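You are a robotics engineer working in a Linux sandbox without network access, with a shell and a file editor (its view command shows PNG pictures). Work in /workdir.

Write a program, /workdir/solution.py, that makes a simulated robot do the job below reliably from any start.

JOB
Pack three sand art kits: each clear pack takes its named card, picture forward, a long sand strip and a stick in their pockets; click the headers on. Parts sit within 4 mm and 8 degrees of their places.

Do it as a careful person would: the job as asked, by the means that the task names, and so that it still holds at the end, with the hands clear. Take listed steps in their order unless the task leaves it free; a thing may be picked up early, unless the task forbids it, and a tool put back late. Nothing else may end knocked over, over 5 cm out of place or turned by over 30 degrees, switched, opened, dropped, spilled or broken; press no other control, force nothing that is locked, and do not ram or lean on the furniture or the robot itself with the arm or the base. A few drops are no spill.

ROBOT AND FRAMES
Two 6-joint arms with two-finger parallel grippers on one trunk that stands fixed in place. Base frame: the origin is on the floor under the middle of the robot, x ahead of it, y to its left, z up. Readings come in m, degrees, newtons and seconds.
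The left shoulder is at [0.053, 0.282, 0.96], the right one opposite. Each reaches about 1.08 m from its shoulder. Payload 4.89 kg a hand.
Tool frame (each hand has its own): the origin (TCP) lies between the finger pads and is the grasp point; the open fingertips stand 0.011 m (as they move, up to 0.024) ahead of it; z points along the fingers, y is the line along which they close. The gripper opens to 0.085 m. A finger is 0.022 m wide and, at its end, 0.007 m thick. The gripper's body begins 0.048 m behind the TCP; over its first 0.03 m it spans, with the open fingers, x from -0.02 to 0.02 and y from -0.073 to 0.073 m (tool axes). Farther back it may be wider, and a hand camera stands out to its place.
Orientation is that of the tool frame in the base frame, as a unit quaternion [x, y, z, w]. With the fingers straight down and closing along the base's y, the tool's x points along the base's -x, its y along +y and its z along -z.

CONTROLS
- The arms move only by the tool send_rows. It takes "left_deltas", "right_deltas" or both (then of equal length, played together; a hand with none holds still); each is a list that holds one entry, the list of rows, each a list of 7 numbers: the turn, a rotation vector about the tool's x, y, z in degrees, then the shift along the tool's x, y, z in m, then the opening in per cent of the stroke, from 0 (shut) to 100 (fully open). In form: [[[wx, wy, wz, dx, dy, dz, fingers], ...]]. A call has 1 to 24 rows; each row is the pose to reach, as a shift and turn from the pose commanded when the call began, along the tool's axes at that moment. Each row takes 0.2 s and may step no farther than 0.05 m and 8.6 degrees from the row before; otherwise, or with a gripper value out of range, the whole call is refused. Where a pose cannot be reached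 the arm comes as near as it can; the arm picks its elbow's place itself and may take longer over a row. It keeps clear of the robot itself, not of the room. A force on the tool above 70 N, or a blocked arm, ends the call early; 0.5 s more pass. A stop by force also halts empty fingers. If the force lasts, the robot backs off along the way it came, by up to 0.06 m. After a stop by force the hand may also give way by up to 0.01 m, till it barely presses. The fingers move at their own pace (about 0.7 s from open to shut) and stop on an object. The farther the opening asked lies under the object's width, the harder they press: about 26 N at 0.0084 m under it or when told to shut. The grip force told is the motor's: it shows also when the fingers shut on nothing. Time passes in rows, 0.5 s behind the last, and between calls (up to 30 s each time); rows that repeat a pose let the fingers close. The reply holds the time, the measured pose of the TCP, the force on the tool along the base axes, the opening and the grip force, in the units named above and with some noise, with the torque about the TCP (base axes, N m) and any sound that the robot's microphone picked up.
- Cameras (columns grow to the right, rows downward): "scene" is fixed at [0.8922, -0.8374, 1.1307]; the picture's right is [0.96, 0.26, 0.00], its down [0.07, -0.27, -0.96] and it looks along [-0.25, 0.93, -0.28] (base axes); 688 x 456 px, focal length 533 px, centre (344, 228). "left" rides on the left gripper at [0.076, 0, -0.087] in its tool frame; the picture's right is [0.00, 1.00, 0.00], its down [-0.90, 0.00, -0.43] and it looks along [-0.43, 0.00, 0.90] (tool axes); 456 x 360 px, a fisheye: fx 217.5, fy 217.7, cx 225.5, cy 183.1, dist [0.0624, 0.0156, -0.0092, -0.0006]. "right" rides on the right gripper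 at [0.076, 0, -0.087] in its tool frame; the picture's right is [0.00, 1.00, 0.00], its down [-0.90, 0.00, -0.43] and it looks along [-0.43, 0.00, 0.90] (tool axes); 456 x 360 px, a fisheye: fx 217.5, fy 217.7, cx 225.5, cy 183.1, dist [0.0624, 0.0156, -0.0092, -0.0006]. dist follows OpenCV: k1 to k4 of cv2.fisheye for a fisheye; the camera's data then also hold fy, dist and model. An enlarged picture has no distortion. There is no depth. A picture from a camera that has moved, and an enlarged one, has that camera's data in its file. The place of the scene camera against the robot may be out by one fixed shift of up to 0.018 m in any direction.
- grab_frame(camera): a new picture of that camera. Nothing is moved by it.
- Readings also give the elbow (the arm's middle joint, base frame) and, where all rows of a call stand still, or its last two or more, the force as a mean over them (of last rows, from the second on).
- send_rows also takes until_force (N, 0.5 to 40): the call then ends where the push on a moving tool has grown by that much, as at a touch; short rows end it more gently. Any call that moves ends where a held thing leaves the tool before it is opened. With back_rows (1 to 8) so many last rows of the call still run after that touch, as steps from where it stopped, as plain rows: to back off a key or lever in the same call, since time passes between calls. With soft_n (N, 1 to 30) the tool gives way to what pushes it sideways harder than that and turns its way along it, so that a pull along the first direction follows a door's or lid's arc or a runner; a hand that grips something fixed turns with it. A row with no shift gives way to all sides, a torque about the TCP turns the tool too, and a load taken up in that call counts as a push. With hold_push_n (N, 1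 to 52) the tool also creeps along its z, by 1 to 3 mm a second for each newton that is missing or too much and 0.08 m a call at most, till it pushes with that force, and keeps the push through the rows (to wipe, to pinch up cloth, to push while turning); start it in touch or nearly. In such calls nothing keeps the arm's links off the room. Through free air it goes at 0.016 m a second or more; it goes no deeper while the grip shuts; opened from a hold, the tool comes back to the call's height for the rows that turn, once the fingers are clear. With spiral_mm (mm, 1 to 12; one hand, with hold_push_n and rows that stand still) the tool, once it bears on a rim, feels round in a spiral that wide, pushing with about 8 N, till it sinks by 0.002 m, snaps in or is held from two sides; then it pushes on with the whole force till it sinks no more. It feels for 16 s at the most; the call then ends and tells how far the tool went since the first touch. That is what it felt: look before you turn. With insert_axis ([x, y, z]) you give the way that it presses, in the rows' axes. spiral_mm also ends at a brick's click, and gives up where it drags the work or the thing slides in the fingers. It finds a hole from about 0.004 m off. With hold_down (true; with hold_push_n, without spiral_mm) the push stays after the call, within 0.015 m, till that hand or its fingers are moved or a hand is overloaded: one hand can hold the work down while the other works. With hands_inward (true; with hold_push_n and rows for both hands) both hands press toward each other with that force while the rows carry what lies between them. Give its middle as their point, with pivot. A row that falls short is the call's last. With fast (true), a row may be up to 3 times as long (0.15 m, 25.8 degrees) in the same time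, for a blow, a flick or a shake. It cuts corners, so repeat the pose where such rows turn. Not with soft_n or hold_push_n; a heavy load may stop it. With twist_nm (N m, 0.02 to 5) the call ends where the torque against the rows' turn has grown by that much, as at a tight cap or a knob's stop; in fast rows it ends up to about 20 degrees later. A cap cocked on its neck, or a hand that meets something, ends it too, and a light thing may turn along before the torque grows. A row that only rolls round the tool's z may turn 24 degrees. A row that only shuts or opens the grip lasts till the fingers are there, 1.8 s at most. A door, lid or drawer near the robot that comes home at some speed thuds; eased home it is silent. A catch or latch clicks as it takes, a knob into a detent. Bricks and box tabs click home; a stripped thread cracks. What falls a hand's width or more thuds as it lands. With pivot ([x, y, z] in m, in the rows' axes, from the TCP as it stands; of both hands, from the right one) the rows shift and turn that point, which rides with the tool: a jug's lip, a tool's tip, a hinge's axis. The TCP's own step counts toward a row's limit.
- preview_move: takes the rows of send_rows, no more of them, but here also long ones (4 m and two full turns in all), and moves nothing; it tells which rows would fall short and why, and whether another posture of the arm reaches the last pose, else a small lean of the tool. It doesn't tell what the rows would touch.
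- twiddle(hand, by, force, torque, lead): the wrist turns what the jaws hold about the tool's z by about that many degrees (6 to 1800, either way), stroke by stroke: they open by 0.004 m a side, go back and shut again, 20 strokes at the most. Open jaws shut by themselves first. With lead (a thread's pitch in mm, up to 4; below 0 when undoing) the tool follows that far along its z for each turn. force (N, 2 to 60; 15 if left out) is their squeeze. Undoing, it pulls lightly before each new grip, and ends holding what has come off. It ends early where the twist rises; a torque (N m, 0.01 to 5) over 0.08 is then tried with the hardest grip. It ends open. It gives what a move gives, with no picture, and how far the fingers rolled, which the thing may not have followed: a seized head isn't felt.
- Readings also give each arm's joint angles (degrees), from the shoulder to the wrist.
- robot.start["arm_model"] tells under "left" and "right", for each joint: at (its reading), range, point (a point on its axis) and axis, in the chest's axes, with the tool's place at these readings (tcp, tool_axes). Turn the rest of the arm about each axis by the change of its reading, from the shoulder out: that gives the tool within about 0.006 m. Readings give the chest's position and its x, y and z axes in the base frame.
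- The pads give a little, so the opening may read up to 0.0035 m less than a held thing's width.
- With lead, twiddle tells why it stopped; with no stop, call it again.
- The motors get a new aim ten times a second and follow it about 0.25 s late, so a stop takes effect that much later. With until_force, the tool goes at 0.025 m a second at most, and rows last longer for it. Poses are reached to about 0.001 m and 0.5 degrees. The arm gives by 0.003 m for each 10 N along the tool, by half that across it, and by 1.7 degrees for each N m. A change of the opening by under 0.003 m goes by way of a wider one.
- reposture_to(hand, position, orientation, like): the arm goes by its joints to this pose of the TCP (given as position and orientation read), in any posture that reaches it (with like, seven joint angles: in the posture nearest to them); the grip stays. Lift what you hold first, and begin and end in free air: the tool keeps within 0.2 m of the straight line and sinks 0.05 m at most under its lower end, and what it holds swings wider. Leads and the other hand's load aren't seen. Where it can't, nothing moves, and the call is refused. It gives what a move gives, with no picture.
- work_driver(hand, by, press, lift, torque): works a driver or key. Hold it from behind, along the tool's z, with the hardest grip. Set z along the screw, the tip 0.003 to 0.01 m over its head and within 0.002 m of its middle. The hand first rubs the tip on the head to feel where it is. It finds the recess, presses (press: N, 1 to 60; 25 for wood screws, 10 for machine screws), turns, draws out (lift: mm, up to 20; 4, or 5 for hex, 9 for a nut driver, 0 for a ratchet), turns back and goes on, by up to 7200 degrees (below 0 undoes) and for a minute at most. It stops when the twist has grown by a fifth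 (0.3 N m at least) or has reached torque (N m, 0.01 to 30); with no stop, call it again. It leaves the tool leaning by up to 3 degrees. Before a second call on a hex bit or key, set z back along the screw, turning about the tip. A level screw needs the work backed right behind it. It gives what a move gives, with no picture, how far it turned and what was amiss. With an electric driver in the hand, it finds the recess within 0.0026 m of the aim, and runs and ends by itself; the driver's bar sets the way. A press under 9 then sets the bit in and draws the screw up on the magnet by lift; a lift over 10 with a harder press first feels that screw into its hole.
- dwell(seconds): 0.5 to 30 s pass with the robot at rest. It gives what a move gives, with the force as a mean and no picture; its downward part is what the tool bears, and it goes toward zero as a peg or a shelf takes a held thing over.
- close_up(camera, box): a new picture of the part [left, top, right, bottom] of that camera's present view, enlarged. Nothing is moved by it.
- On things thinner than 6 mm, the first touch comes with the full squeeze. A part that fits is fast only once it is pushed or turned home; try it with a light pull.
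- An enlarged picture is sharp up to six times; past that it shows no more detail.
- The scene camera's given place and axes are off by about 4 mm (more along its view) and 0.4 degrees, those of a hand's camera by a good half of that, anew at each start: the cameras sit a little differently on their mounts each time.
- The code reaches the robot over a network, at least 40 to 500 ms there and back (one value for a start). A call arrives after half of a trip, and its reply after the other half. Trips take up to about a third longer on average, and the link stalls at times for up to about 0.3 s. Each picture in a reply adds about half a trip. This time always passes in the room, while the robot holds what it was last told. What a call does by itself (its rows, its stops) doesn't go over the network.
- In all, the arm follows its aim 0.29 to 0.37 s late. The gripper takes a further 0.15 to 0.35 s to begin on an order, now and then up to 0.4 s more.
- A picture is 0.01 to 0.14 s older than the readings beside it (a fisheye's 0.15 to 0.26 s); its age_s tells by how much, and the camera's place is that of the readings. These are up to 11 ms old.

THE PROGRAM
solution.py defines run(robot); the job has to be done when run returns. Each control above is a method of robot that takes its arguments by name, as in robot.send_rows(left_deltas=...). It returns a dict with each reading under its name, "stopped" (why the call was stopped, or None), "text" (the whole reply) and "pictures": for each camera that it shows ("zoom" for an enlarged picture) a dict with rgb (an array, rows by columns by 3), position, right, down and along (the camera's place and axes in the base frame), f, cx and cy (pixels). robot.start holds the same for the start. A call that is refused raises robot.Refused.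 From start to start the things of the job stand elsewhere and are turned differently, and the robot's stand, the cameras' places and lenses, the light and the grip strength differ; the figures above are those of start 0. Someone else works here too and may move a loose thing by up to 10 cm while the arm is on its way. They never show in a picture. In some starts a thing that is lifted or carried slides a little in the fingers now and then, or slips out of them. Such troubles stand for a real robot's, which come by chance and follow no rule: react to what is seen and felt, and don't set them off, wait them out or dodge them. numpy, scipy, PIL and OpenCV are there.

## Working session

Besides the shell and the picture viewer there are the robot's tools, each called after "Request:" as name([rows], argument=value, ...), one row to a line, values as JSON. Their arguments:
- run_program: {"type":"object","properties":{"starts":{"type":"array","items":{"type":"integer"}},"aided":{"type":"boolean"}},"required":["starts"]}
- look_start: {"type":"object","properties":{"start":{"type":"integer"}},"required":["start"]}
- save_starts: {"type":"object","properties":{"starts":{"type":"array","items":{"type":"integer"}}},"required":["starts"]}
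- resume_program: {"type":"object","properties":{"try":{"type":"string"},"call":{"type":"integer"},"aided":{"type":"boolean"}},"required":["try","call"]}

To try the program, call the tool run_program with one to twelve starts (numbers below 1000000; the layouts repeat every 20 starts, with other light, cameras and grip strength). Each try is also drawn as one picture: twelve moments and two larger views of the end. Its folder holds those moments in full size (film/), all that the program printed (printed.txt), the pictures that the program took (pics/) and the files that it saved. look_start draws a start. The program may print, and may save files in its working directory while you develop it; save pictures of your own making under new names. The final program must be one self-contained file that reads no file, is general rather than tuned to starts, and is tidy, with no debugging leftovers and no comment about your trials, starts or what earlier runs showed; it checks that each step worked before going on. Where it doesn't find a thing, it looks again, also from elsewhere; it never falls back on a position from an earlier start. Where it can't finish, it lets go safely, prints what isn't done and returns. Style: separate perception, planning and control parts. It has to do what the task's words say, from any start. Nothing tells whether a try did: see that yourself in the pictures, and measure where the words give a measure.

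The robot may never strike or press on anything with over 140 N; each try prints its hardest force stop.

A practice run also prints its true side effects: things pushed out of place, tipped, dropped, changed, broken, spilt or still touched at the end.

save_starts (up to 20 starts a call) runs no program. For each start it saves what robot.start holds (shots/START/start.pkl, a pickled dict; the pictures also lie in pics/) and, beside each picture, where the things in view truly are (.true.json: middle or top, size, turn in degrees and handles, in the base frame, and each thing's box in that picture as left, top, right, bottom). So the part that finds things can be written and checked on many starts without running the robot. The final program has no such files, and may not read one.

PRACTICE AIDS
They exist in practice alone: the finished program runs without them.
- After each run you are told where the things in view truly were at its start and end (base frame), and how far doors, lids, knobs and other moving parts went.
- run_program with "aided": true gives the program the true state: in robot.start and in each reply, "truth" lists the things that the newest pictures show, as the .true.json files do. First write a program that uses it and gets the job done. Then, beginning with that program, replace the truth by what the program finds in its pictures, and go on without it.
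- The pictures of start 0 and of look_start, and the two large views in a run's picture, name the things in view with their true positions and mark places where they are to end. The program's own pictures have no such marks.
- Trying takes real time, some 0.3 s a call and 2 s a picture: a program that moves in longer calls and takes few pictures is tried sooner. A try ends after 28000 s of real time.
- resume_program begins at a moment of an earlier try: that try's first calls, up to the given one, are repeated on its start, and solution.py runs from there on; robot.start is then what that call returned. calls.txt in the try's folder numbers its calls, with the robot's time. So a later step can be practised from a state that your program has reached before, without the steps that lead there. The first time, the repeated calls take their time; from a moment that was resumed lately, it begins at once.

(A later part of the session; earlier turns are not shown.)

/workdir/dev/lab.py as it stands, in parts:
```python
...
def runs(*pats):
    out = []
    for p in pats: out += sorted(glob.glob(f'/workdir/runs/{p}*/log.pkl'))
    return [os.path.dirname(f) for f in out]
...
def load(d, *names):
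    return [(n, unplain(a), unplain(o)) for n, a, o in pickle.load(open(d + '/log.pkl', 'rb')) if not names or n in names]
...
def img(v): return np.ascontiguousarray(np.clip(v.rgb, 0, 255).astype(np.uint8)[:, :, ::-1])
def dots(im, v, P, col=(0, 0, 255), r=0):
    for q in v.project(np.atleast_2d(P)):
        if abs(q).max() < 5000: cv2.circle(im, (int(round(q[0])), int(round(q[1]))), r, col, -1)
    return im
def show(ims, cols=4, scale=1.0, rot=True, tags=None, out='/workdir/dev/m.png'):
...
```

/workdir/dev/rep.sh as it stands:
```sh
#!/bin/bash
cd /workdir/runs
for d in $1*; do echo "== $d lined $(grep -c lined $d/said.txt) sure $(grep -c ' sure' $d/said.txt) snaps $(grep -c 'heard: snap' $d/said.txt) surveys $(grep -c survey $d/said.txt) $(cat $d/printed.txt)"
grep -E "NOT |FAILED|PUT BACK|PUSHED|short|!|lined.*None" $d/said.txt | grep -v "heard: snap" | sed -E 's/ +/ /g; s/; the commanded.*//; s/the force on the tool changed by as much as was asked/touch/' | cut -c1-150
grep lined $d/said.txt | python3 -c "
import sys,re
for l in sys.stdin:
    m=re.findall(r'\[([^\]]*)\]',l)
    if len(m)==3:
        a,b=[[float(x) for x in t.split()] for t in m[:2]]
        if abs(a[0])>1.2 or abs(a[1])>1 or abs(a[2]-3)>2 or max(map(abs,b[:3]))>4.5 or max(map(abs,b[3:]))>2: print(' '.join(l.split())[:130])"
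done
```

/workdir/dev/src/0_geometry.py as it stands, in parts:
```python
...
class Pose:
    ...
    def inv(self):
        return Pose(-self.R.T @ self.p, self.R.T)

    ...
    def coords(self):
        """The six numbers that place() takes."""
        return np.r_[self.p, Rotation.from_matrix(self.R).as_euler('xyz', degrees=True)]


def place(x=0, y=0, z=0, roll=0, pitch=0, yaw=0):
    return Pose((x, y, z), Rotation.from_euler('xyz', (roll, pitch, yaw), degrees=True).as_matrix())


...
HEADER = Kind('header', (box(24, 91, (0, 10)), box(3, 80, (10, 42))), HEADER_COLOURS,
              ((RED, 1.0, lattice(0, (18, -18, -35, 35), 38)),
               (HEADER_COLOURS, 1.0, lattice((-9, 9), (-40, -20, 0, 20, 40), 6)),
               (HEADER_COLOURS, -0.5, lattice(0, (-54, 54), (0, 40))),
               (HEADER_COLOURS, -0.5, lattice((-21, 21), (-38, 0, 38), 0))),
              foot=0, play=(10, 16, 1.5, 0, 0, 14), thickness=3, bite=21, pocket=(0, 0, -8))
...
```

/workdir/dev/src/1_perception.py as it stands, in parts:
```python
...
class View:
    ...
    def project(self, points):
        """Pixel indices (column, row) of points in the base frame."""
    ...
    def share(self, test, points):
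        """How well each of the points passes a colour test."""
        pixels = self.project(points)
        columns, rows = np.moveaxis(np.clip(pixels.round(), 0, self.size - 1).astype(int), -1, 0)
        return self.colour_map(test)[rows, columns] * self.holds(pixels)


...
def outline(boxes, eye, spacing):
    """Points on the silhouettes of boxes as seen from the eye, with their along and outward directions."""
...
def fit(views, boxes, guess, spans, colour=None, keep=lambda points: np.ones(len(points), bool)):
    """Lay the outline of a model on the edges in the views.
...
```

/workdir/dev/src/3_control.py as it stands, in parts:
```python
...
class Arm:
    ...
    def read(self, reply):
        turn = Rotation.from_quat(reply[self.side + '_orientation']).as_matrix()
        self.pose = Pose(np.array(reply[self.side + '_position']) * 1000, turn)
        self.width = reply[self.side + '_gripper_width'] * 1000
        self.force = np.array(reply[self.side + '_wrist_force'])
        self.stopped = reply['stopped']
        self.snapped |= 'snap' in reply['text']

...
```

Request:
run_program(starts=[20,21,22,23,24,25,26,27,28,29,30,31])

```text
start 20: the program ran to its end; ended at 618 s after 324 calls; force stops 0; side effects: none; picture: runs/015_start20/film.png
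truly, at the start (base frame, m): fish card middle [0.759, 0.42, 0.824], turned -90.0 degrees; car card middle [0.815, 0.342, 0.824], turned -90.0 degrees; deer card middle [0.703, 0.498, 0.824], turned -90.0 degrees; long sand strip middle [0.702, -0.095, 0.798], turned -90.0 degrees; long bamboo stick middle [0.704, -0.139, 0.809], turned -90.0 degrees; long sand strip middle [0.762, -0.095, 0.798], turned -90.0 degrees; long bamboo stick middle [0.764, -0.139, 0.809], turned -90.0 degrees; long sand strip middle [0.822, -0.095, 0.798], turned -90.0 degrees; long bamboo stick middle [0.824, -0.139, 0.809], turned -90.0 degrees; red header middle [0.881, -0.175, 0.781], turned -116.0 degrees; red header middle [0.893, -0.309, 0.781], turned 95.0 degrees; red header middle [0.756, -0.225, 0.781], turned 57.0 degrees; clear triple pack middle [0.756, 0.115, 0.829], turned -90.0 degrees; small usb plug middle [0.846, 0.077, 0.763], turned -30.0 degrees; large usb plug middle [0.955, 0.304, 0.763], turned -90.0 degrees; usb lead middle [0.953, 0.133, 0.762]
truly, at the end (base frame, m): fish card middle [0.76, 0.212, 0.83], turned -90.0 degrees; car card middle [0.76, 0.115, 0.83], turned -90.0 degrees; deer card middle [0.76, 0.017, 0.83], turned -90.0 degrees; long sand strip middle [0.75, 0.231, 0.855], turned -90.0 degrees; long bamboo stick middle [0.752, 0.184, 0.844], turned -90.0 degrees; long sand strip middle [0.751, 0.134, 0.855], turned -90.0 degrees; long bamboo stick middle [0.753, 0.088, 0.844], turned -90.0 degrees; long sand strip middle [0.75, 0.037, 0.855], turned -90.0 degrees; long bamboo stick middle [0.751, -0.01, 0.844], turned -91.0 degrees; red header middle [0.753, 0.115, 0.905], turned -90.0 degrees; red header middle [0.753, 0.018, 0.905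], turned 90.0 degrees; red header middle [0.753, 0.212, 0.905], turned 90.0 degrees; clear triple pack middle [0.756, 0.115, 0.829], turned -90.0 degrees; small usb plug middle [0.846, 0.077, 0.763], turned -30.0 degrees

start 21: the program ran to its end; ended at 601 s after 315 calls; force stops 0; side effects: none; picture: runs/015_start21/film.png
truly, at the start (base frame, m): fish card middle [0.709, 0.42, 0.824], turned -90.0 degrees; car card middle [0.765, 0.342, 0.824], turned -90.0 degrees; deer card middle [0.653, 0.498, 0.824], turned -90.0 degrees; long sand strip middle [0.652, -0.095, 0.798], turned -90.0 degrees; long bamboo stick middle [0.654, -0.139, 0.809], turned -90.0 degrees; long sand strip middle [0.712, -0.095, 0.798], turned -90.0 degrees; long bamboo stick middle [0.714, -0.139, 0.809], turned -90.0 degrees; long sand strip middle [0.772, -0.095, 0.798], turned -90.0 degrees; long bamboo stick middle [0.774, -0.139, 0.809], turned -90.0 degrees; red header middle [0.709, -0.244, 0.781], turned -24.0 degrees; red header middle [0.803, -0.346, 0.781], turned -48.0 degrees; red header middle [0.833, -0.208, 0.781], turned 83.0 degrees; clear triple pack middle [0.706, 0.115, 0.829], turned -90.0 degrees
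truly, at the end (base frame, m): fish card middle [0.711, 0.213, 0.83], turned -90.0 degrees; car card middle [0.71, 0.115, 0.83], turned -90.0 degrees; deer card middle [0.71, 0.017, 0.83], turned -90.0 degrees; long sand strip middle [0.701, 0.231, 0.855], turned -89.0 degrees; long bamboo stick middle [0.702, 0.186, 0.844], turned -67.0 degrees; long sand strip middle [0.701, 0.135, 0.855], turned -93.0 degrees; long bamboo stick middle [0.703, 0.088, 0.844], turned -89.0 degrees; long sand strip middle [0.701, 0.038, 0.855], turned -88.0 degrees; long bamboo stick middle [0.702, -0.009, 0.844], turned -89.0 degrees; red header middle [0.703, 0.018, 0.905], turned -90.0 degrees; red header middle [0.703, 0.212, 0.905], turned -90.0 degrees; red header middle [0.703, 0.115, 0.905], turned 90.0 degrees; clear triple pack middle [0.706, 0.115, 0.829], turned -90.0 degrees; small usb plug middle [0.796, 0.077, 0.763], turned -30.0 degrees

start 22: the program ran to its end; ended at 618 s after 301 calls; force stops 0; side effects: none; picture: runs/015_start22/film.png
truly, at the start (base frame, m): fish card middle [0.709, 0.32, 0.824], turned -90.0 degrees; car card middle [0.765, 0.242, 0.824], turned -90.0 degrees; deer card middle [0.653, 0.398, 0.824], turned -90.0 degrees; long sand strip middle [0.652, -0.195, 0.798], turned -90.0 degrees; long bamboo stick middle [0.654, -0.239, 0.809], turned -90.0 degrees; long sand strip middle [0.712, -0.195, 0.798], turned -90.0 degrees; long bamboo stick middle [0.714, -0.239, 0.809], turned -90.0 degrees; long sand strip middle [0.772, -0.195, 0.798], turned -90.0 degrees; long bamboo stick middle [0.774, -0.239, 0.809], turned -90.0 degrees; red header middle [0.617, -0.085, 0.781], turned -85.0 degrees; red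 header middle [0.73, -0.403, 0.781], turned -127.0 degrees; red header middle [0.831, -0.314, 0.781], turned -94.0 degrees; clear triple pack middle [0.706, 0.015, 0.829], turned -90.0 degrees
truly, at the end (base frame, m): fish card middle [0.71, 0.112, 0.83], turned -90.0 degrees; car card middle [0.71, 0.014, 0.83], turned -90.0 degrees; deer card middle [0.71, -0.081, 0.83], turned -90.0 degrees; long sand strip middle [0.7, 0.129, 0.855], turned -90.0 degrees; long bamboo stick middle [0.701, 0.084, 0.844], turned -91.0 degrees; long sand strip middle [0.7, 0.034, 0.855], turned -90.0 degrees; long bamboo stick middle [0.701, -0.012, 0.844], turned -90.0 degrees; long sand strip middle [0.7, -0.063, 0.855], turned -90.0 degrees; long bamboo stick middle [0.701, -0.11, 0.844], turned -90.0 degrees; red header middle [0.702, 0.111, 0.905], turned -89.0 degrees; red header middle [0.702, 0.014, 0.905], turned -89.0 degrees; red header middle [0.702, -0.083, 0.905], turned -90.0 degrees; clear triple pack middle [0.705, 0.014, 0.829], turned -90.0 degrees; small usb plug middle [0.796, -0.023, 0.763], turned -30.0 degrees

start 23: the program ran to its end; ended at 642 s after 298 calls; force stops 0; side effects: none; picture: runs/015_start23/film.png
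truly, at the start (base frame, m): fish card middle [0.659, 0.27, 0.824], turned -90.0 degrees; car card middle [0.715, 0.192, 0.824], turned -90.0 degrees; deer card middle [0.603, 0.348, 0.824], turned -90.0 degrees; long sand strip middle [0.602, -0.245, 0.798], turned -90.0 degrees; long bamboo stick middle [0.604, -0.289, 0.809], turned -90.0 degrees; long sand strip middle [0.662, -0.245, 0.798], turned -90.0 degrees; long bamboo stick middle [0.664, -0.289, 0.809], turned -90.0 degrees; long sand strip middle [0.722, -0.245, 0.798], turned -90.0 degrees; long bamboo stick middle [0.724, -0.289, 0.809], turned -90.0 degrees; red header middle [0.796, -0.26, 0.781], turned 87.0 degrees; red header middle [0.653, -0.442, 0.781], turned 102.0 degrees; red header middle [0.781, -0.374, 0.781], turned 91.0 degrees; clear triple pack middle [0.656, -0.035, 0.829], turned -90.0 degrees; small usb plug middle [0.746, -0.073, 0.763], turned -30.0 degrees
truly, at the end (base frame, m): fish card middle [0.66, 0.062, 0.83], turned -90.0 degrees; car card middle [0.66, -0.035, 0.83], turned -90.0 degrees; deer card middle [0.66, -0.133, 0.83], turned -89.0 degrees; long sand strip middle [0.65, 0.081, 0.855], turned -90.0 degrees; long bamboo stick middle [0.652, 0.035, 0.844], turned -91.0 degrees; long sand strip middle [0.65, -0.015, 0.855], turned -90.0 degrees; long bamboo stick middle [0.651, -0.062, 0.844], turned -90.0 degrees; long sand strip middle [0.651, -0.111, 0.855], turned -92.0 degrees; long bamboo stick middle [0.651, -0.16, 0.844], turned -90.0 degrees; red header middle [0.653, -0.132, 0.905], turned 90.0 degrees; red header middle [0.653, 0.062, 0.905], turned 90.0 degrees; red header middle [0.653, -0.035, 0.905], turned 90.0 degrees; clear triple pack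 middle [0.656, -0.035, 0.829], turned -90.0 degrees; small usb plug middle [0.746, -0.073, 0.763], turned -30.0 degrees

start 24: the program ran to its end; ended at 607 s after 314 calls; force stops 0; side effects: none; picture: runs/015_start24/film.png
truly, at the start (base frame, m): fish card middle [0.809, 0.32, 0.824], turned -90.0 degrees; car card middle [0.865, 0.242, 0.824], turned -90.0 degrees; deer card middle [0.753, 0.398, 0.824], turned -90.0 degrees; long sand strip middle [0.752, -0.195, 0.798], turned -90.0 degrees; long bamboo stick middle [0.754, -0.239, 0.809], turned -90.0 degrees; long sand strip middle [0.812, -0.195, 0.798], turned -90.0 degrees; long bamboo stick middle [0.814, -0.239, 0.809], turned -90.0 degrees; long sand strip middle [0.872, -0.195, 0.798], turned -90.0 degrees; long bamboo stick middle [0.874, -0.239, 0.809], turned -90.0 degrees; red header middle [0.851, -0.415, 0.781], turned 3.0 degrees; red header middle [0.943, -0.106, 0.781], turned -18.0 degrees; red header middle [0.873, -0.298, 0.781], turned -137.0 degrees; clear triple pack middle [0.806, 0.015, 0.829], turned -90.0 degrees
truly, at the end (base frame, m): fish card middle [0.811, 0.112, 0.83], turned -91.0 degrees; car card middle [0.81, 0.014, 0.83], turned -90.0 degrees; deer card middle [0.81, -0.082, 0.83], turned -90.0 degrees; long sand strip middle [0.802, 0.131, 0.855], turned -89.0 degrees; long bamboo stick middle [0.802, 0.085, 0.844], turned -91.0 degrees; long sand strip middle [0.801, 0.033, 0.855], turned -92.0 degrees; long bamboo stick middle [0.802, -0.013, 0.844], turned -90.0 degrees; long sand strip middle [0.801, -0.062, 0.855], turned -90.0 degrees; long bamboo stick middle [0.802, -0.109, 0.844], turned -90.0 degrees; red header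 middle [0.803, 0.015, 0.905], turned 90.0 degrees; red header middle [0.803, -0.082, 0.905], turned 90.0 degrees; red header middle [0.803, 0.112, 0.905], turned -89.0 degrees; clear triple pack middle [0.806, 0.015, 0.829], turned -90.0 degrees; small usb plug middle [0.896, -0.023, 0.763], turned -30.0 degrees
truly, parts that move: yellow tray right inner wall turns from 90 (shut) to 0 (open) degrees: 0 at the start, 0 to 0 on the way, 0 at the end

start 25: the program ran to its end; ended at 601 s after 338 calls; force stops 0; side effects: none; picture: runs/015_start25/film.png
truly, at the start (base frame, m): fish card middle [0.809, 0.22, 0.824], turned -90.0 degrees; car card middle [0.865, 0.142, 0.824], turned -90.0 degrees; deer card middle [0.753, 0.298, 0.824], turned -90.0 degrees; long sand strip middle [0.752, -0.295, 0.798], turned -90.0 degrees; long bamboo stick middle [0.754, -0.339, 0.809], turned -90.0 degrees; long sand strip middle [0.812, -0.295, 0.798], turned -90.0 degrees; long bamboo stick middle [0.814, -0.339, 0.809], turned -90.0 degrees; long sand strip middle [0.872, -0.295, 0.798], turned -90.0 degrees; long bamboo stick middle [0.874, -0.339, 0.809], turned -90.0 degrees; red header middle [0.749, -0.472, 0.781], turned 92.0 degrees; red header middle [0.952, -0.235, 0.781], turned 11.0 degrees; red header middle [0.934, -0.47, 0.781], turned 87.0 degrees
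truly, at the end (base frame, m): fish card middle [0.81, 0.012, 0.83], turned -90.0 degrees; car card middle [0.81, -0.086, 0.83], turned -90.0 degrees; deer card middle [0.811, -0.182, 0.83], turned -90.0 degrees; long sand strip middle [0.801, 0.033, 0.855], turned -91.0 degrees; long bamboo stick middle [0.802, -0.013, 0.844], turned -91.0 degrees; long sand strip middle [0.802, -0.067, 0.855], turned -87.0 degrees; long bamboo stick middle [0.802, -0.112, 0.844], turned -89.0 degrees; long sand strip middle [0.801, -0.164, 0.855], turned -91.0 degrees; long bamboo stick middle [0.802, -0.208, 0.844], turned -90.0 degrees; red header middle [0.803, 0.012, 0.905], turned 91.0 degrees; red header middle [0.952, -0.235, 0.781], turned 11.0 degrees; red header middle [0.803, -0.085, 0.905], turned 90.0 degrees; clear triple pack middle [0.806, -0.085, 0.829], turned -90.0 degrees
truly, parts that move: yellow tray right inner wall turns from 90 (shut) to 0 (open) degrees: 0 at the start, 0 to 0 on the way, 0 at the end
Not done: the header of pack 3 from the left.

start 26: the program ran to its end; ended at 611 s after 308 calls; force stops 0; side effects: none; picture: runs/015_start26/film.png
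truly, at the start (base frame, m): fish card middle [0.709, 0.42, 0.824], turned -90.0 degrees; car card middle [0.765, 0.342, 0.824], turned -90.0 degrees; deer card middle [0.653, 0.498, 0.824], turned -90.0 degrees; long sand strip middle [0.652, -0.095, 0.798], turned -90.0 degrees; long bamboo stick middle [0.654, -0.139, 0.809], turned -90.0 degrees; long sand strip middle [0.712, -0.095, 0.798], turned -90.0 degrees; long bamboo stick middle [0.714, -0.139, 0.809], turned -90.0 degrees; long sand strip middle [0.772, -0.095, 0.798], turned -90.0 degrees; long bamboo stick middle [0.774, -0.139, 0.809], turned -90.0 degrees; red header middle [0.642, -0.257, 0.781], turned 102.0 degrees; red header middle [0.734, -0.213, 0.781], turned 17.0 degrees; red header middle [0.841, -0.259, 0.781], turned -88.0 degrees; clear triple pack middle [0.706, 0.115, 0.829], turned -90.0 degrees; large usb plug middle [0.905, 0.304, 0.763], turned -90.0 degrees; small bowl middle [0.96, 0.38, 0.785], turned -90.0 degrees
truly, at the end (base frame, m): fish card middle [0.709, 0.213, 0.83], turned -90.0 degrees; car card middle [0.71, 0.115, 0.83], turned -90.0 degrees; deer card middle [0.71, 0.019, 0.83], turned -90.0 degrees; long sand strip middle [0.7, 0.231, 0.855], turned -90.0 degrees; long bamboo stick middle [0.702, 0.088, 0.844], turned -89.0 degrees; long sand strip middle [0.7, 0.134, 0.855], turned -90.0 degrees; long bamboo stick middle [0.701, 0.186, 0.844], turned -90.0 degrees; long sand strip middle [0.7, 0.037, 0.855], turned -90.0 degrees; long bamboo stick middle [0.701, -0.009, 0.844], turned -90.0 degrees; red header middle [0.702, 0.212, 0.905], turned 90.0 degrees; red header middle [0.702, 0.115, 0.905], turned 90.0 degrees; red header middle [0.702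, 0.018, 0.905], turned -90.0 degrees; clear triple pack middle [0.705, 0.115, 0.829], turned -90.0 degrees; small usb plug middle [0.796, 0.077, 0.763], turned -30.0 degrees

start 27: the program ran to its end; ended at 699 s after 340 calls; force stops 0; side effects: none; picture: runs/015_start27/film.png
truly, at the start (base frame, m): fish card middle [0.809, 0.37, 0.824], turned -90.0 degrees; car card middle [0.865, 0.292, 0.824], turned -90.0 degrees; deer card middle [0.753, 0.448, 0.824], turned -90.0 degrees; long sand strip middle [0.752, -0.145, 0.798], turned -90.0 degrees; long bamboo stick middle [0.754, -0.189, 0.809], turned -90.0 degrees; long sand strip middle [0.812, -0.145, 0.798], turned -90.0 degrees; long bamboo stick middle [0.814, -0.189, 0.809], turned -90.0 degrees; long sand strip middle [0.872, -0.145, 0.798], turned -90.0 degrees; long bamboo stick middle [0.874, -0.189, 0.809], turned -90.0 degrees; red header middle [0.727, -0.031, 0.781], turned 120.0 degrees; red header middle [0.803, -0.428, 0.781], turned -66.0 degrees; red header middle [0.909, -0.305, 0.781], turned 120.0 degrees; clear triple pack middle [0.806, 0.065, 0.829], turned -90.0 degrees
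truly, at the end (base frame, m): fish card middle [0.81, 0.161, 0.83], turned -90.0 degrees; car card middle [0.81, 0.063, 0.83], turned -90.0 degrees; deer card middle [0.81, -0.033, 0.83], turned -90.0 degrees; long sand strip middle [0.801, 0.181, 0.855], turned -90.0 degrees; long bamboo stick middle [0.803, 0.136, 0.844], turned -90.0 degrees; long sand strip middle [0.801, 0.083, 0.855], turned -90.0 degrees; long bamboo stick middle [0.803, 0.038, 0.844], turned -90.0 degrees; long sand strip middle [0.801, -0.014, 0.855], turned -89.0 degrees; long bamboo stick middle [0.802, -0.06, 0.844], turned -90.0 degrees; red header middle [0.803, 0.161, 0.905], turned -90.0 degrees; red header middle [0.803, 0.064, 0.905], turned -90.0 degrees; red header middle [0.803, -0.033, 0.905], turned -90.0 degrees; clear triple pack middle [0.806, 0.064, 0.829], turned -90.0 degrees; small usb plug middle [0.896, 0.027, 0.763], turned -30.0 degrees

start 28: the program ran to its end; ended at 676 s after 345 calls; force stops 0; side effects: none; picture: runs/015_start28/film.png
truly, at the start (base frame, m): fish card middle [0.759, 0.32, 0.824], turned -90.0 degrees; car card middle [0.815, 0.242, 0.824], turned -90.0 degrees; deer card middle [0.703, 0.398, 0.824], turned -90.0 degrees; long sand strip middle [0.702, -0.195, 0.798], turned -90.0 degrees; long bamboo stick middle [0.704, -0.239, 0.809], turned -90.0 degrees; long sand strip middle [0.762, -0.195, 0.798], turned -90.0 degrees; long bamboo stick middle [0.764, -0.239, 0.809], turned -90.0 degrees; long sand strip middle [0.822, -0.195, 0.798], turned -90.0 degrees; long bamboo stick middle [0.824, -0.239, 0.809], turned -90.0 degrees; red header middle [0.726, -0.321, 0.781], turned 11.0 degrees;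 red header middle [0.728, -0.449, 0.781], turned 137.0 degrees; red header middle [0.883, -0.391, 0.781], turned -119.0 degrees; clear triple pack middle [0.756, 0.015, 0.829], turned -90.0 degrees
truly, at the end (base frame, m): fish card middle [0.76, 0.112, 0.83], turned -90.0 degrees; car card middle [0.76, 0.014, 0.83], turned -90.0 degrees; deer card middle [0.76, -0.082, 0.83], turned -90.0 degrees; long sand strip middle [0.751, 0.13, 0.855], turned -88.0 degrees; long bamboo stick middle [0.751, 0.084, 0.844], turned -90.0 degrees; long sand strip middle [0.75, 0.033, 0.855], turned -90.0 degrees; long bamboo stick middle [0.751, -0.012, 0.844], turned -112.0 degrees; long sand strip middle [0.751, -0.064, 0.855], turned -90.0 degrees; long bamboo stick middle [0.751, -0.11, 0.844], turned -90.0 degrees; red header middle [0.752, 0.111, 0.905], turned 90.0 degrees; red header middle [0.752, 0.014, 0.905], turned 90.0 degrees; red header middle [0.752, -0.083, 0.905], turned -90.0 degrees; clear triple pack middle [0.756, 0.014, 0.829], turned -90.0 degrees

start 29: the program ran to its end; ended at 588 s after 307 calls; force stops 0; side effects: none; picture: runs/015_start29/film.png
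truly, at the start (base frame, m): fish card middle [0.659, 0.27, 0.824], turned -90.0 degrees; car card middle [0.715, 0.192, 0.824], turned -90.0 degrees; deer card middle [0.603, 0.348, 0.824], turned -90.0 degrees; long sand strip middle [0.602, -0.245, 0.798], turned -90.0 degrees; long bamboo stick middle [0.604, -0.289, 0.809], turned -90.0 degrees; long sand strip middle [0.662, -0.245, 0.798], turned -90.0 degrees; long bamboo stick middle [0.664, -0.289, 0.809], turned -90.0 degrees; long sand strip middle [0.722, -0.245, 0.798], turned -90.0 degrees; long bamboo stick middle [0.724, -0.289, 0.809], turned -90.0 degrees; red header middle [0.778, -0.204, 0.781], turned 122.0 degrees; red header middle [0.649, -0.437, 0.781], turned -53.0 degrees; red header middle [0.785, -0.453, 0.781], turned 88.0 degrees; clear triple pack middle [0.656, -0.035, 0.829], turned -90.0 degrees
truly, at the end (base frame, m): fish card middle [0.66, 0.06, 0.83], turned -90.0 degrees; car card middle [0.66, -0.035, 0.83], turned -90.0 degrees; deer card middle [0.66, -0.132, 0.83], turned -90.0 degrees; long sand strip middle [0.651, 0.082, 0.855], turned -91.0 degrees; long bamboo stick middle [0.652, 0.034, 0.844], turned -90.0 degrees; long sand strip middle [0.651, -0.016, 0.855], turned -91.0 degrees; long bamboo stick middle [0.652, -0.062, 0.844], turned -90.0 degrees; long sand strip middle [0.651, -0.113, 0.855], turned -90.0 degrees; long bamboo stick middle [0.652, -0.158, 0.844], turned -90.0 degrees; red header middle [0.653, -0.035, 0.905], turned 91.0 degrees; red header middle [0.653, 0.062, 0.905], turned -90.0 degrees; red header middle [0.653, -0.132, 0.905], turned 90.0 degrees; clear triple pack middle [0.656, -0.035, 0.829], turned -90.0 degrees; small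 usb plug middle [0.746, -0.073, 0.763], turned -30.0 degrees

start 30: the program ran to its end; ended at 587 s after 331 calls; force stops 0; side effects: none; picture: runs/015_start30/film.png
truly, at the start (base frame, m): fish card middle [0.709, 0.37, 0.824], turned -90.0 degrees; car card middle [0.765, 0.292, 0.824], turned -90.0 degrees; deer card middle [0.653, 0.448, 0.824], turned -90.0 degrees; long sand strip middle [0.652, -0.145, 0.798], turned -90.0 degrees; long bamboo stick middle [0.654, -0.189, 0.809], turned -90.0 degrees; long sand strip middle [0.712, -0.145, 0.798], turned -90.0 degrees; long bamboo stick middle [0.714, -0.189, 0.809], turned -90.0 degrees; long sand strip middle [0.772, -0.145, 0.798], turned -90.0 degrees; long bamboo stick middle [0.774, -0.189, 0.809], turned -90.0 degrees; red header middle [0.725, -0.325, 0.781], turned 55.0 degrees; red header middle [0.828, -0.218, 0.781], turned 76.0 degrees; red header middle [0.825, -0.06, 0.781], turned -4.0 degrees; clear triple pack middle [0.706, 0.065, 0.829], turned -90.0 degrees
truly, at the end (base frame, m): fish card middle [0.711, 0.161, 0.83], turned -89.0 degrees; car card middle [0.71, 0.065, 0.83], turned -90.0 degrees; deer card middle [0.711, -0.031, 0.83], turned -89.0 degrees; long sand strip middle [0.701, 0.181, 0.855], turned -90.0 degrees; long bamboo stick middle [0.702, 0.135, 0.844], turned -91.0 degrees; long sand strip middle [0.701, 0.083, 0.855], turned -90.0 degrees; long bamboo stick middle [0.703, 0.037, 0.844], turned -90.0 degrees; long sand strip middle [0.701, -0.014, 0.855], turned -90.0 degrees; long bamboo stick middle [0.702, -0.059, 0.844], turned -90.0 degrees; red header middle [0.703, 0.162, 0.905], turned 90.0 degrees; red header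 middle [0.703, 0.065, 0.905], turned 91.0 degrees; red header middle [0.703, -0.032, 0.905], turned 90.0 degrees; clear triple pack middle [0.706, 0.064, 0.829], turned -90.0 degrees; small usb plug middle [0.796, 0.027, 0.763], turned -30.0 degrees

start 31: the program ran to its end; ended at 552 s after 308 calls; force stops 0; side effects: none; picture: runs/015_start31/film.png
truly, at the start (base frame, m): fish card middle [0.709, 0.32, 0.824], turned -90.0 degrees; car card middle [0.765, 0.242, 0.824], turned -90.0 degrees; deer card middle [0.653, 0.398, 0.824], turned -90.0 degrees; long sand strip middle [0.652, -0.195, 0.798], turned -90.0 degrees; long bamboo stick middle [0.654, -0.239, 0.809], turned -90.0 degrees; long sand strip middle [0.712, -0.195, 0.798], turned -90.0 degrees; long bamboo stick middle [0.714, -0.239, 0.809], turned -90.0 degrees; long sand strip middle [0.772, -0.195, 0.798], turned -90.0 degrees; long bamboo stick middle [0.774, -0.239, 0.809], turned -90.0 degrees; red header middle [0.682, -0.311, 0.781], turned -154.0 degrees; red header middle [0.645, -0.104, 0.781], turned -88.0 degrees; red header middle [0.846, -0.121, 0.781], turned -80.0 degrees; clear triple pack middle [0.706, 0.015, 0.829], turned -90.0 degrees; large usb plug middle [0.905, 0.204, 0.763], turned -90.0 degrees; small bowl middle [0.96, 0.28, 0.785], turned -90.0 degrees; small usb plug middle [0.796, -0.023, 0.763], turned -30.0 degrees
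truly, at the end (base frame, m): fish card middle [0.71, 0.113, 0.83], turned -90.0 degrees; car card middle [0.71, 0.015, 0.83], turned -90.0 degrees; deer card middle [0.71, -0.082, 0.83], turned -90.0 degrees; long sand strip middle [0.701, 0.131, 0.855], turned -91.0 degrees; long bamboo stick middle [0.702, 0.085, 0.844], turned -89.0 degrees; long sand strip middle [0.701, 0.035, 0.855], turned -90.0 degrees; long bamboo stick middle [0.701, -0.012, 0.844], turned -91.0 degrees; long sand strip middle [0.7, -0.063, 0.855], turned -90.0 degrees; long bamboo stick middle [0.702, -0.109, 0.844], turned -90.0 degrees; red header middle [0.703, -0.082, 0.905], turned -90.0 degrees; red header middle [0.703, 0.015, 0.905], turned -90.0 degrees; red header middle [0.703, 0.112, 0.905], turned -90.0 degrees; clear triple pack middle [0.706, 0.015, 0.829], turned -90.0 degrees; small usb plug middle [0.796, -0.023, 0.763], turned -30.0 degrees
```

```bash
cd /workdir/dev; ./rep.sh 015; grep -E "header" ../runs/015_start25/said.txt | cut -c1-140
```

```text
== 015_start20 lined 12 sure 12 snaps 3 surveys 4 
66 short right [644.4 204.5 919.1 179.9 64.6 179.7] [640.1 212.1 915.2 180. 64.5 179.9]
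268 lined (0, 0) [ 0.1 0.1 3.8 -0.1 -0.1 -0.3] slid [ 0.5 -0.2 4.7 0.1 0. -0. ] pack [-3.6 -0. ]
== 015_start21 lined 12 sure 12 snaps 3 surveys 6 
113 lined (0, 0) [ 0.3 0.4 3.5 -0.2 -0.3 -0.1] slid [ 0.4 1.1 -4.8 -0.3 -0.2 0. ] pack [-3.8 -0.1]
== 015_start22 lined 12 sure 12 snaps 3 surveys 4 
== 015_start23 lined 12 sure 12 snaps 3 surveys 5 
494 ! right [ 653.8 -443.2 853.4] 0.4 stopped in row 7 (right hand): the held thing left the tool
494 short right [ 653.8 -443.2 853.4 179.7 5.1 -77.6] [ 653.3 -442.8 853.2 180. 5. -77.7]
498 NOT HELD header [ 653.8 -443.2 853.4] 0.4
77 lined (0, 0) [ 0.3 0.2 3.1 0.2 -0. 0.1] slid [-0.2 -0.4 -5.2 0.3 0. 0. ] pack [-2.3 0. ]
== 015_start24 lined 12 sure 12 snaps 3 surveys 9 
== 015_start25 lined 11 sure 11 snaps 2 surveys 10 Not done: the header of pack 3 from the left.
477 NOT HELD header [ 748.6 -471.9 852.1] 0.0
588 ! right [ 802.1 -21.2 1071.9] 84.8 right hand out of reach, approached as far as the arm can: row 12 (row 12: joint 3 at its end (1 is at the shou
== 015_start26 lined 12 sure 12 snaps 3 surveys 5 
374 NOT HELD stick [ 746.7 -125.7 856.6] 0.0
378 FETCH FAILED
== 015_start27 lined 12 sure 12 snaps 3 surveys 4 
== 015_start28 lined 12 sure 12 snaps 3 surveys 5 
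523 FETCH FAILED
== 015_start29 lined 12 sure 12 snaps 3 surveys 4 
== 015_start30 lined 12 sure 12 snaps 3 surveys 6 
== 015_start31 lined 12 sure 12 snaps 3 surveys 6 
452 choose header 0 None None
456 survey header 0 {0: [748.0, -471.0, 2.0], 1: [933.0, -469.0, -3.0]}
459 choose header 0 0 [ 748.4 -470.8  759.4    0.     0.     2.2]
477   NOT HELD header [ 748.6 -471.9  852.1] 0.0
477 choose header 0 None None
482 survey header 0 {0: [933.0, -468.0, -3.0], 1: [746.0, -472.0, 3.0]}
482 choose header 0 0 [ 745.7 -472.2  759.4    0.     0.     3. ]
522   sure header 0
526 choose header 1 10 [ 933.1 -468.5  758.9    0.     0.    -3. ]
564   sure header 1
569 choose header 2 None None
573 survey header 0 {}
576 choose header 2 None None
579 survey header 1 {}
579 choose header 2 None None
584 survey header 2 {}
584 choose header 2 None None
588 survey header 3 {}
588 choose header 2 None None
593 survey header 4 {}
```

```bash
cd /workdir/dev; cat > t1.py <<'E'
exec(open('/workdir/dev/lab.py').read())
ims=[];tags=[]
for d,H in (('015_start25',place(952,-235,760,yaw=101)),('015_start24',place(943,-106,760,yaw=72))):
    L=[x for x in load(runs(d)[0],'spot_parts') if x[1][1] is HEADER]
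    for n,a,o in L[-5:-1] if d[-1]=='5' else L[-4:]:
        v=a[0][0]; print(d,[p.coords()[[0,1,5]].round().tolist() for p in o[:5]], [round(float(v.share(t,H@p).mean()),2) for t,w,p in HEADER.probes])
        im=img(v); q=np.clip(v.project(H.p).astype(int),50,[405,309]); ims.append(cv2.resize(im[q[1]-50:q[1]+50,q[0]-50:q[0]+50],None,fx=4,fy=4,interpolation=cv2.INTER_CUBIC)); tags.append(d)
show(ims,4,1,tags=tags)
E
python3 t1.py
```

```text
015_start25 [[924.0, -32.0, 0.0], [924.0, 132.0, 0.0], [912.0, 52.0, -40.0], [924.0, -232.0, -70.0], [880.0, -52.0, 10.0]] [0.35, 0.68, 0.25, 0.0]
015_start25 [[832.0, 48.0, 0.0], [832.0, -48.0, 0.0], [952.0, -236.0, -80.0]] [0.75, 0.97, 0.25, 0.0]
015_start25 [[884.0, 36.0, 0.0], [880.0, 132.0, -10.0], [936.0, -236.0, -80.0], [856.0, -4.0, 20.0]] [0.5, 0.5, 0.25, 0.0]
015_start25 [[816.0, 80.0, 0.0], [812.0, 28.0, 20.0], [952.0, -232.0, -80.0]] [0.04, 0.9, 0.0, 0.0]
015_start24 [[852.0, -416.0, -90.0], [948.0, -108.0, 70.0]] [0.65, 0.94, 0.0, 0.0]
015_start24 [[928.0, 96.0, -10.0], [928.0, 264.0, 10.0], [888.0, 128.0, -20.0], [876.0, 216.0, -10.0], [948.0, -108.0, 80.0]] [0.0, 0.62, 0.0, 0.33]
015_start24 [[948.0, -108.0, 70.0], [832.0, 64.0, 0.0]] [0.59, 0.91, 0.0, 0.0]
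015_start24 [[876.0, 160.0, 0.0], [944.0, -108.0, 70.0], [908.0, -132.0, 70.0]] [0.16, 0.78, 0.0, 0.32]
```

View /workdir/dev/m.png

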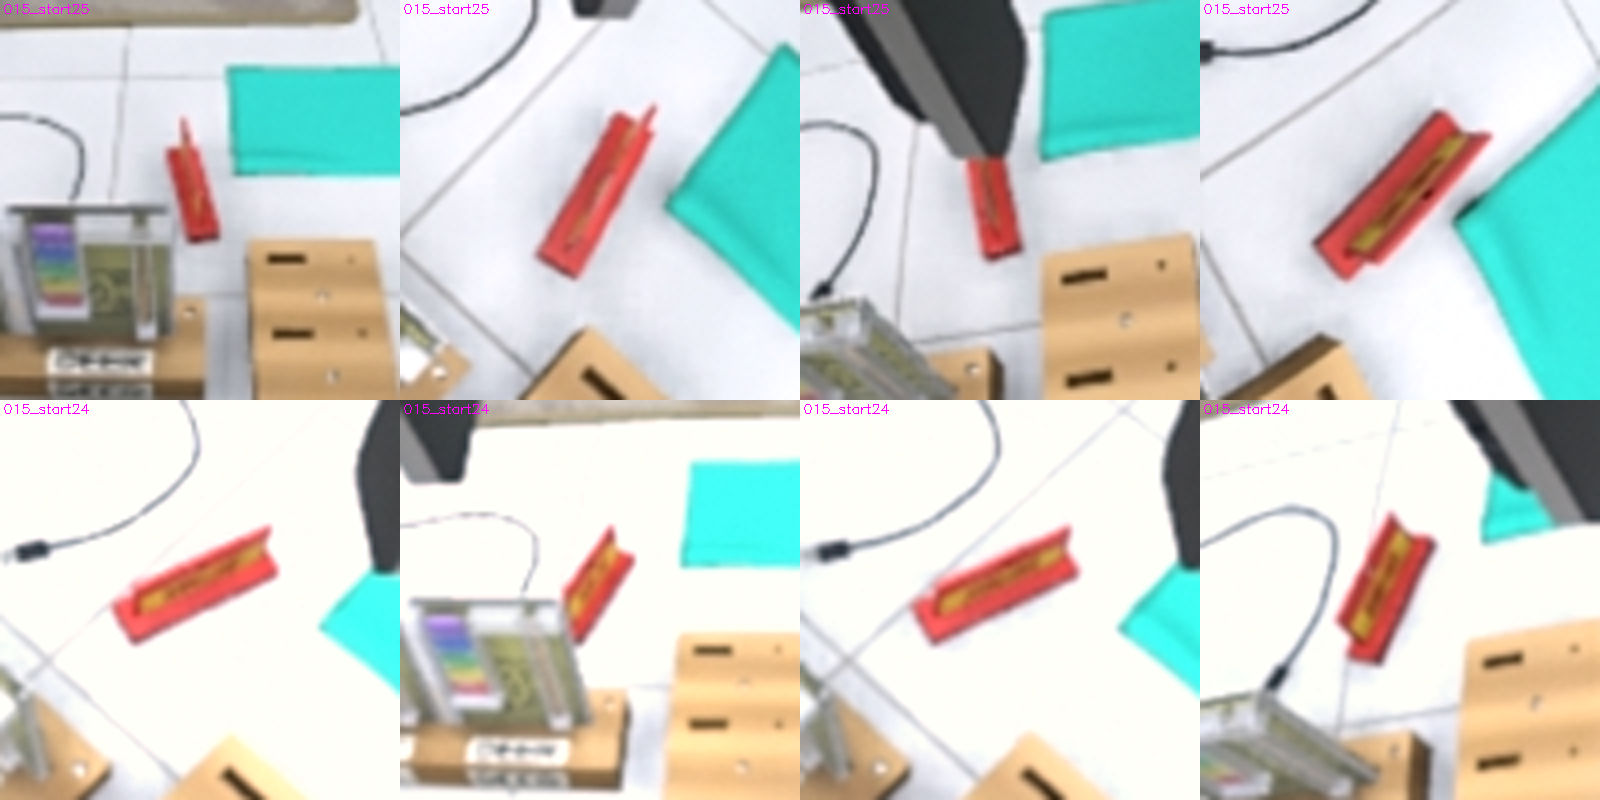

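```bash
cd /workdir/dev; cat > t1.py <<'E'
exec(open('/workdir/dev/lab.py').read())
ims=[];tags=[]
for d,H in (('015_start25',place(952,-235,760,yaw=101)),('015_start24',place(943,-106,760,yaw=72))):
    for n,a,o in load(runs(d)[0],'measure_parts'):
        if a[1] is HEADER and np.linalg.norm(a[2][0].p-H.p)<40:
            v=a[0][0]; p,q=fit([v],HEADER.boxes,a[2][0],HEADER.play,HEADER.colour); print(d,a[2][0].coords()[[0,1,5]],p.coords(),round(q,2))
            im=img(v); dots(im,v,p@outline(HEADER.boxes,p.inv()@v.camera.p,2.5)[0],(255,0,0),1); ims.append(im); tags.append(f'{d} {q:.2f}')
show(ims[:4]+ims[-4:],4,0.8,tags=tags[:4]+tags[-4:])
E
python3 t1.py
```

```text
015_start25 [ 920. -240.  -80.] [ 920.92 -241.74  760.12    0.      0.    -78.47] 0.32
015_start25 [ 920. -236.  -70.] [ 920.48 -241.58  760.12    0.      0.    -78.41] 0.34
015_start25 [ 924. -232.  -70.] [ 927.45 -240.62  760.13    0.      0.    -78.12] 0.29
015_start25 [ 952. -236.  -80.] [ 951.53 -234.45  759.24    0.      0.    -79.74] 0.33
015_start25 [ 936. -236.  -80.] [ 928.23 -235.84  760.09    0.      0.    -80.  ] 0.32
015_start25 [ 952. -232.  -80.] [ 952.1  -234.78  759.35    0.      0.    -79.51] 0.45
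015_start25 [ 916. -240.  -80.] [ 920.91 -242.06  760.14    0.      0.    -78.15] 0.3
015_start24 [ 944. -108.   70.] [ 942.73 -106.46  759.04    0.      0.     73.1 ] 0.46
015_start24 [ 912. -108.  -80.] [ 904.15 -108.28  759.5     0.      0.    -70.96] 0.2
015_start24 [ 948. -108.   70.] [ 947.33 -102.92  759.87    0.      0.     71.95] 0.46
015_start24 [ 948. -108.   70.] [ 947.23 -102.55  760.01    0.      0.     71.99] 0.45
015_start24 [ 944. -108.   70.] [ 940.92 -104.95  758.55    0.      0.     72.25] 0.83
015_start24 [ 940.92 -104.95   72.25] [ 944.35 -106.47  758.16    0.      0.     71.96] 0.62
```

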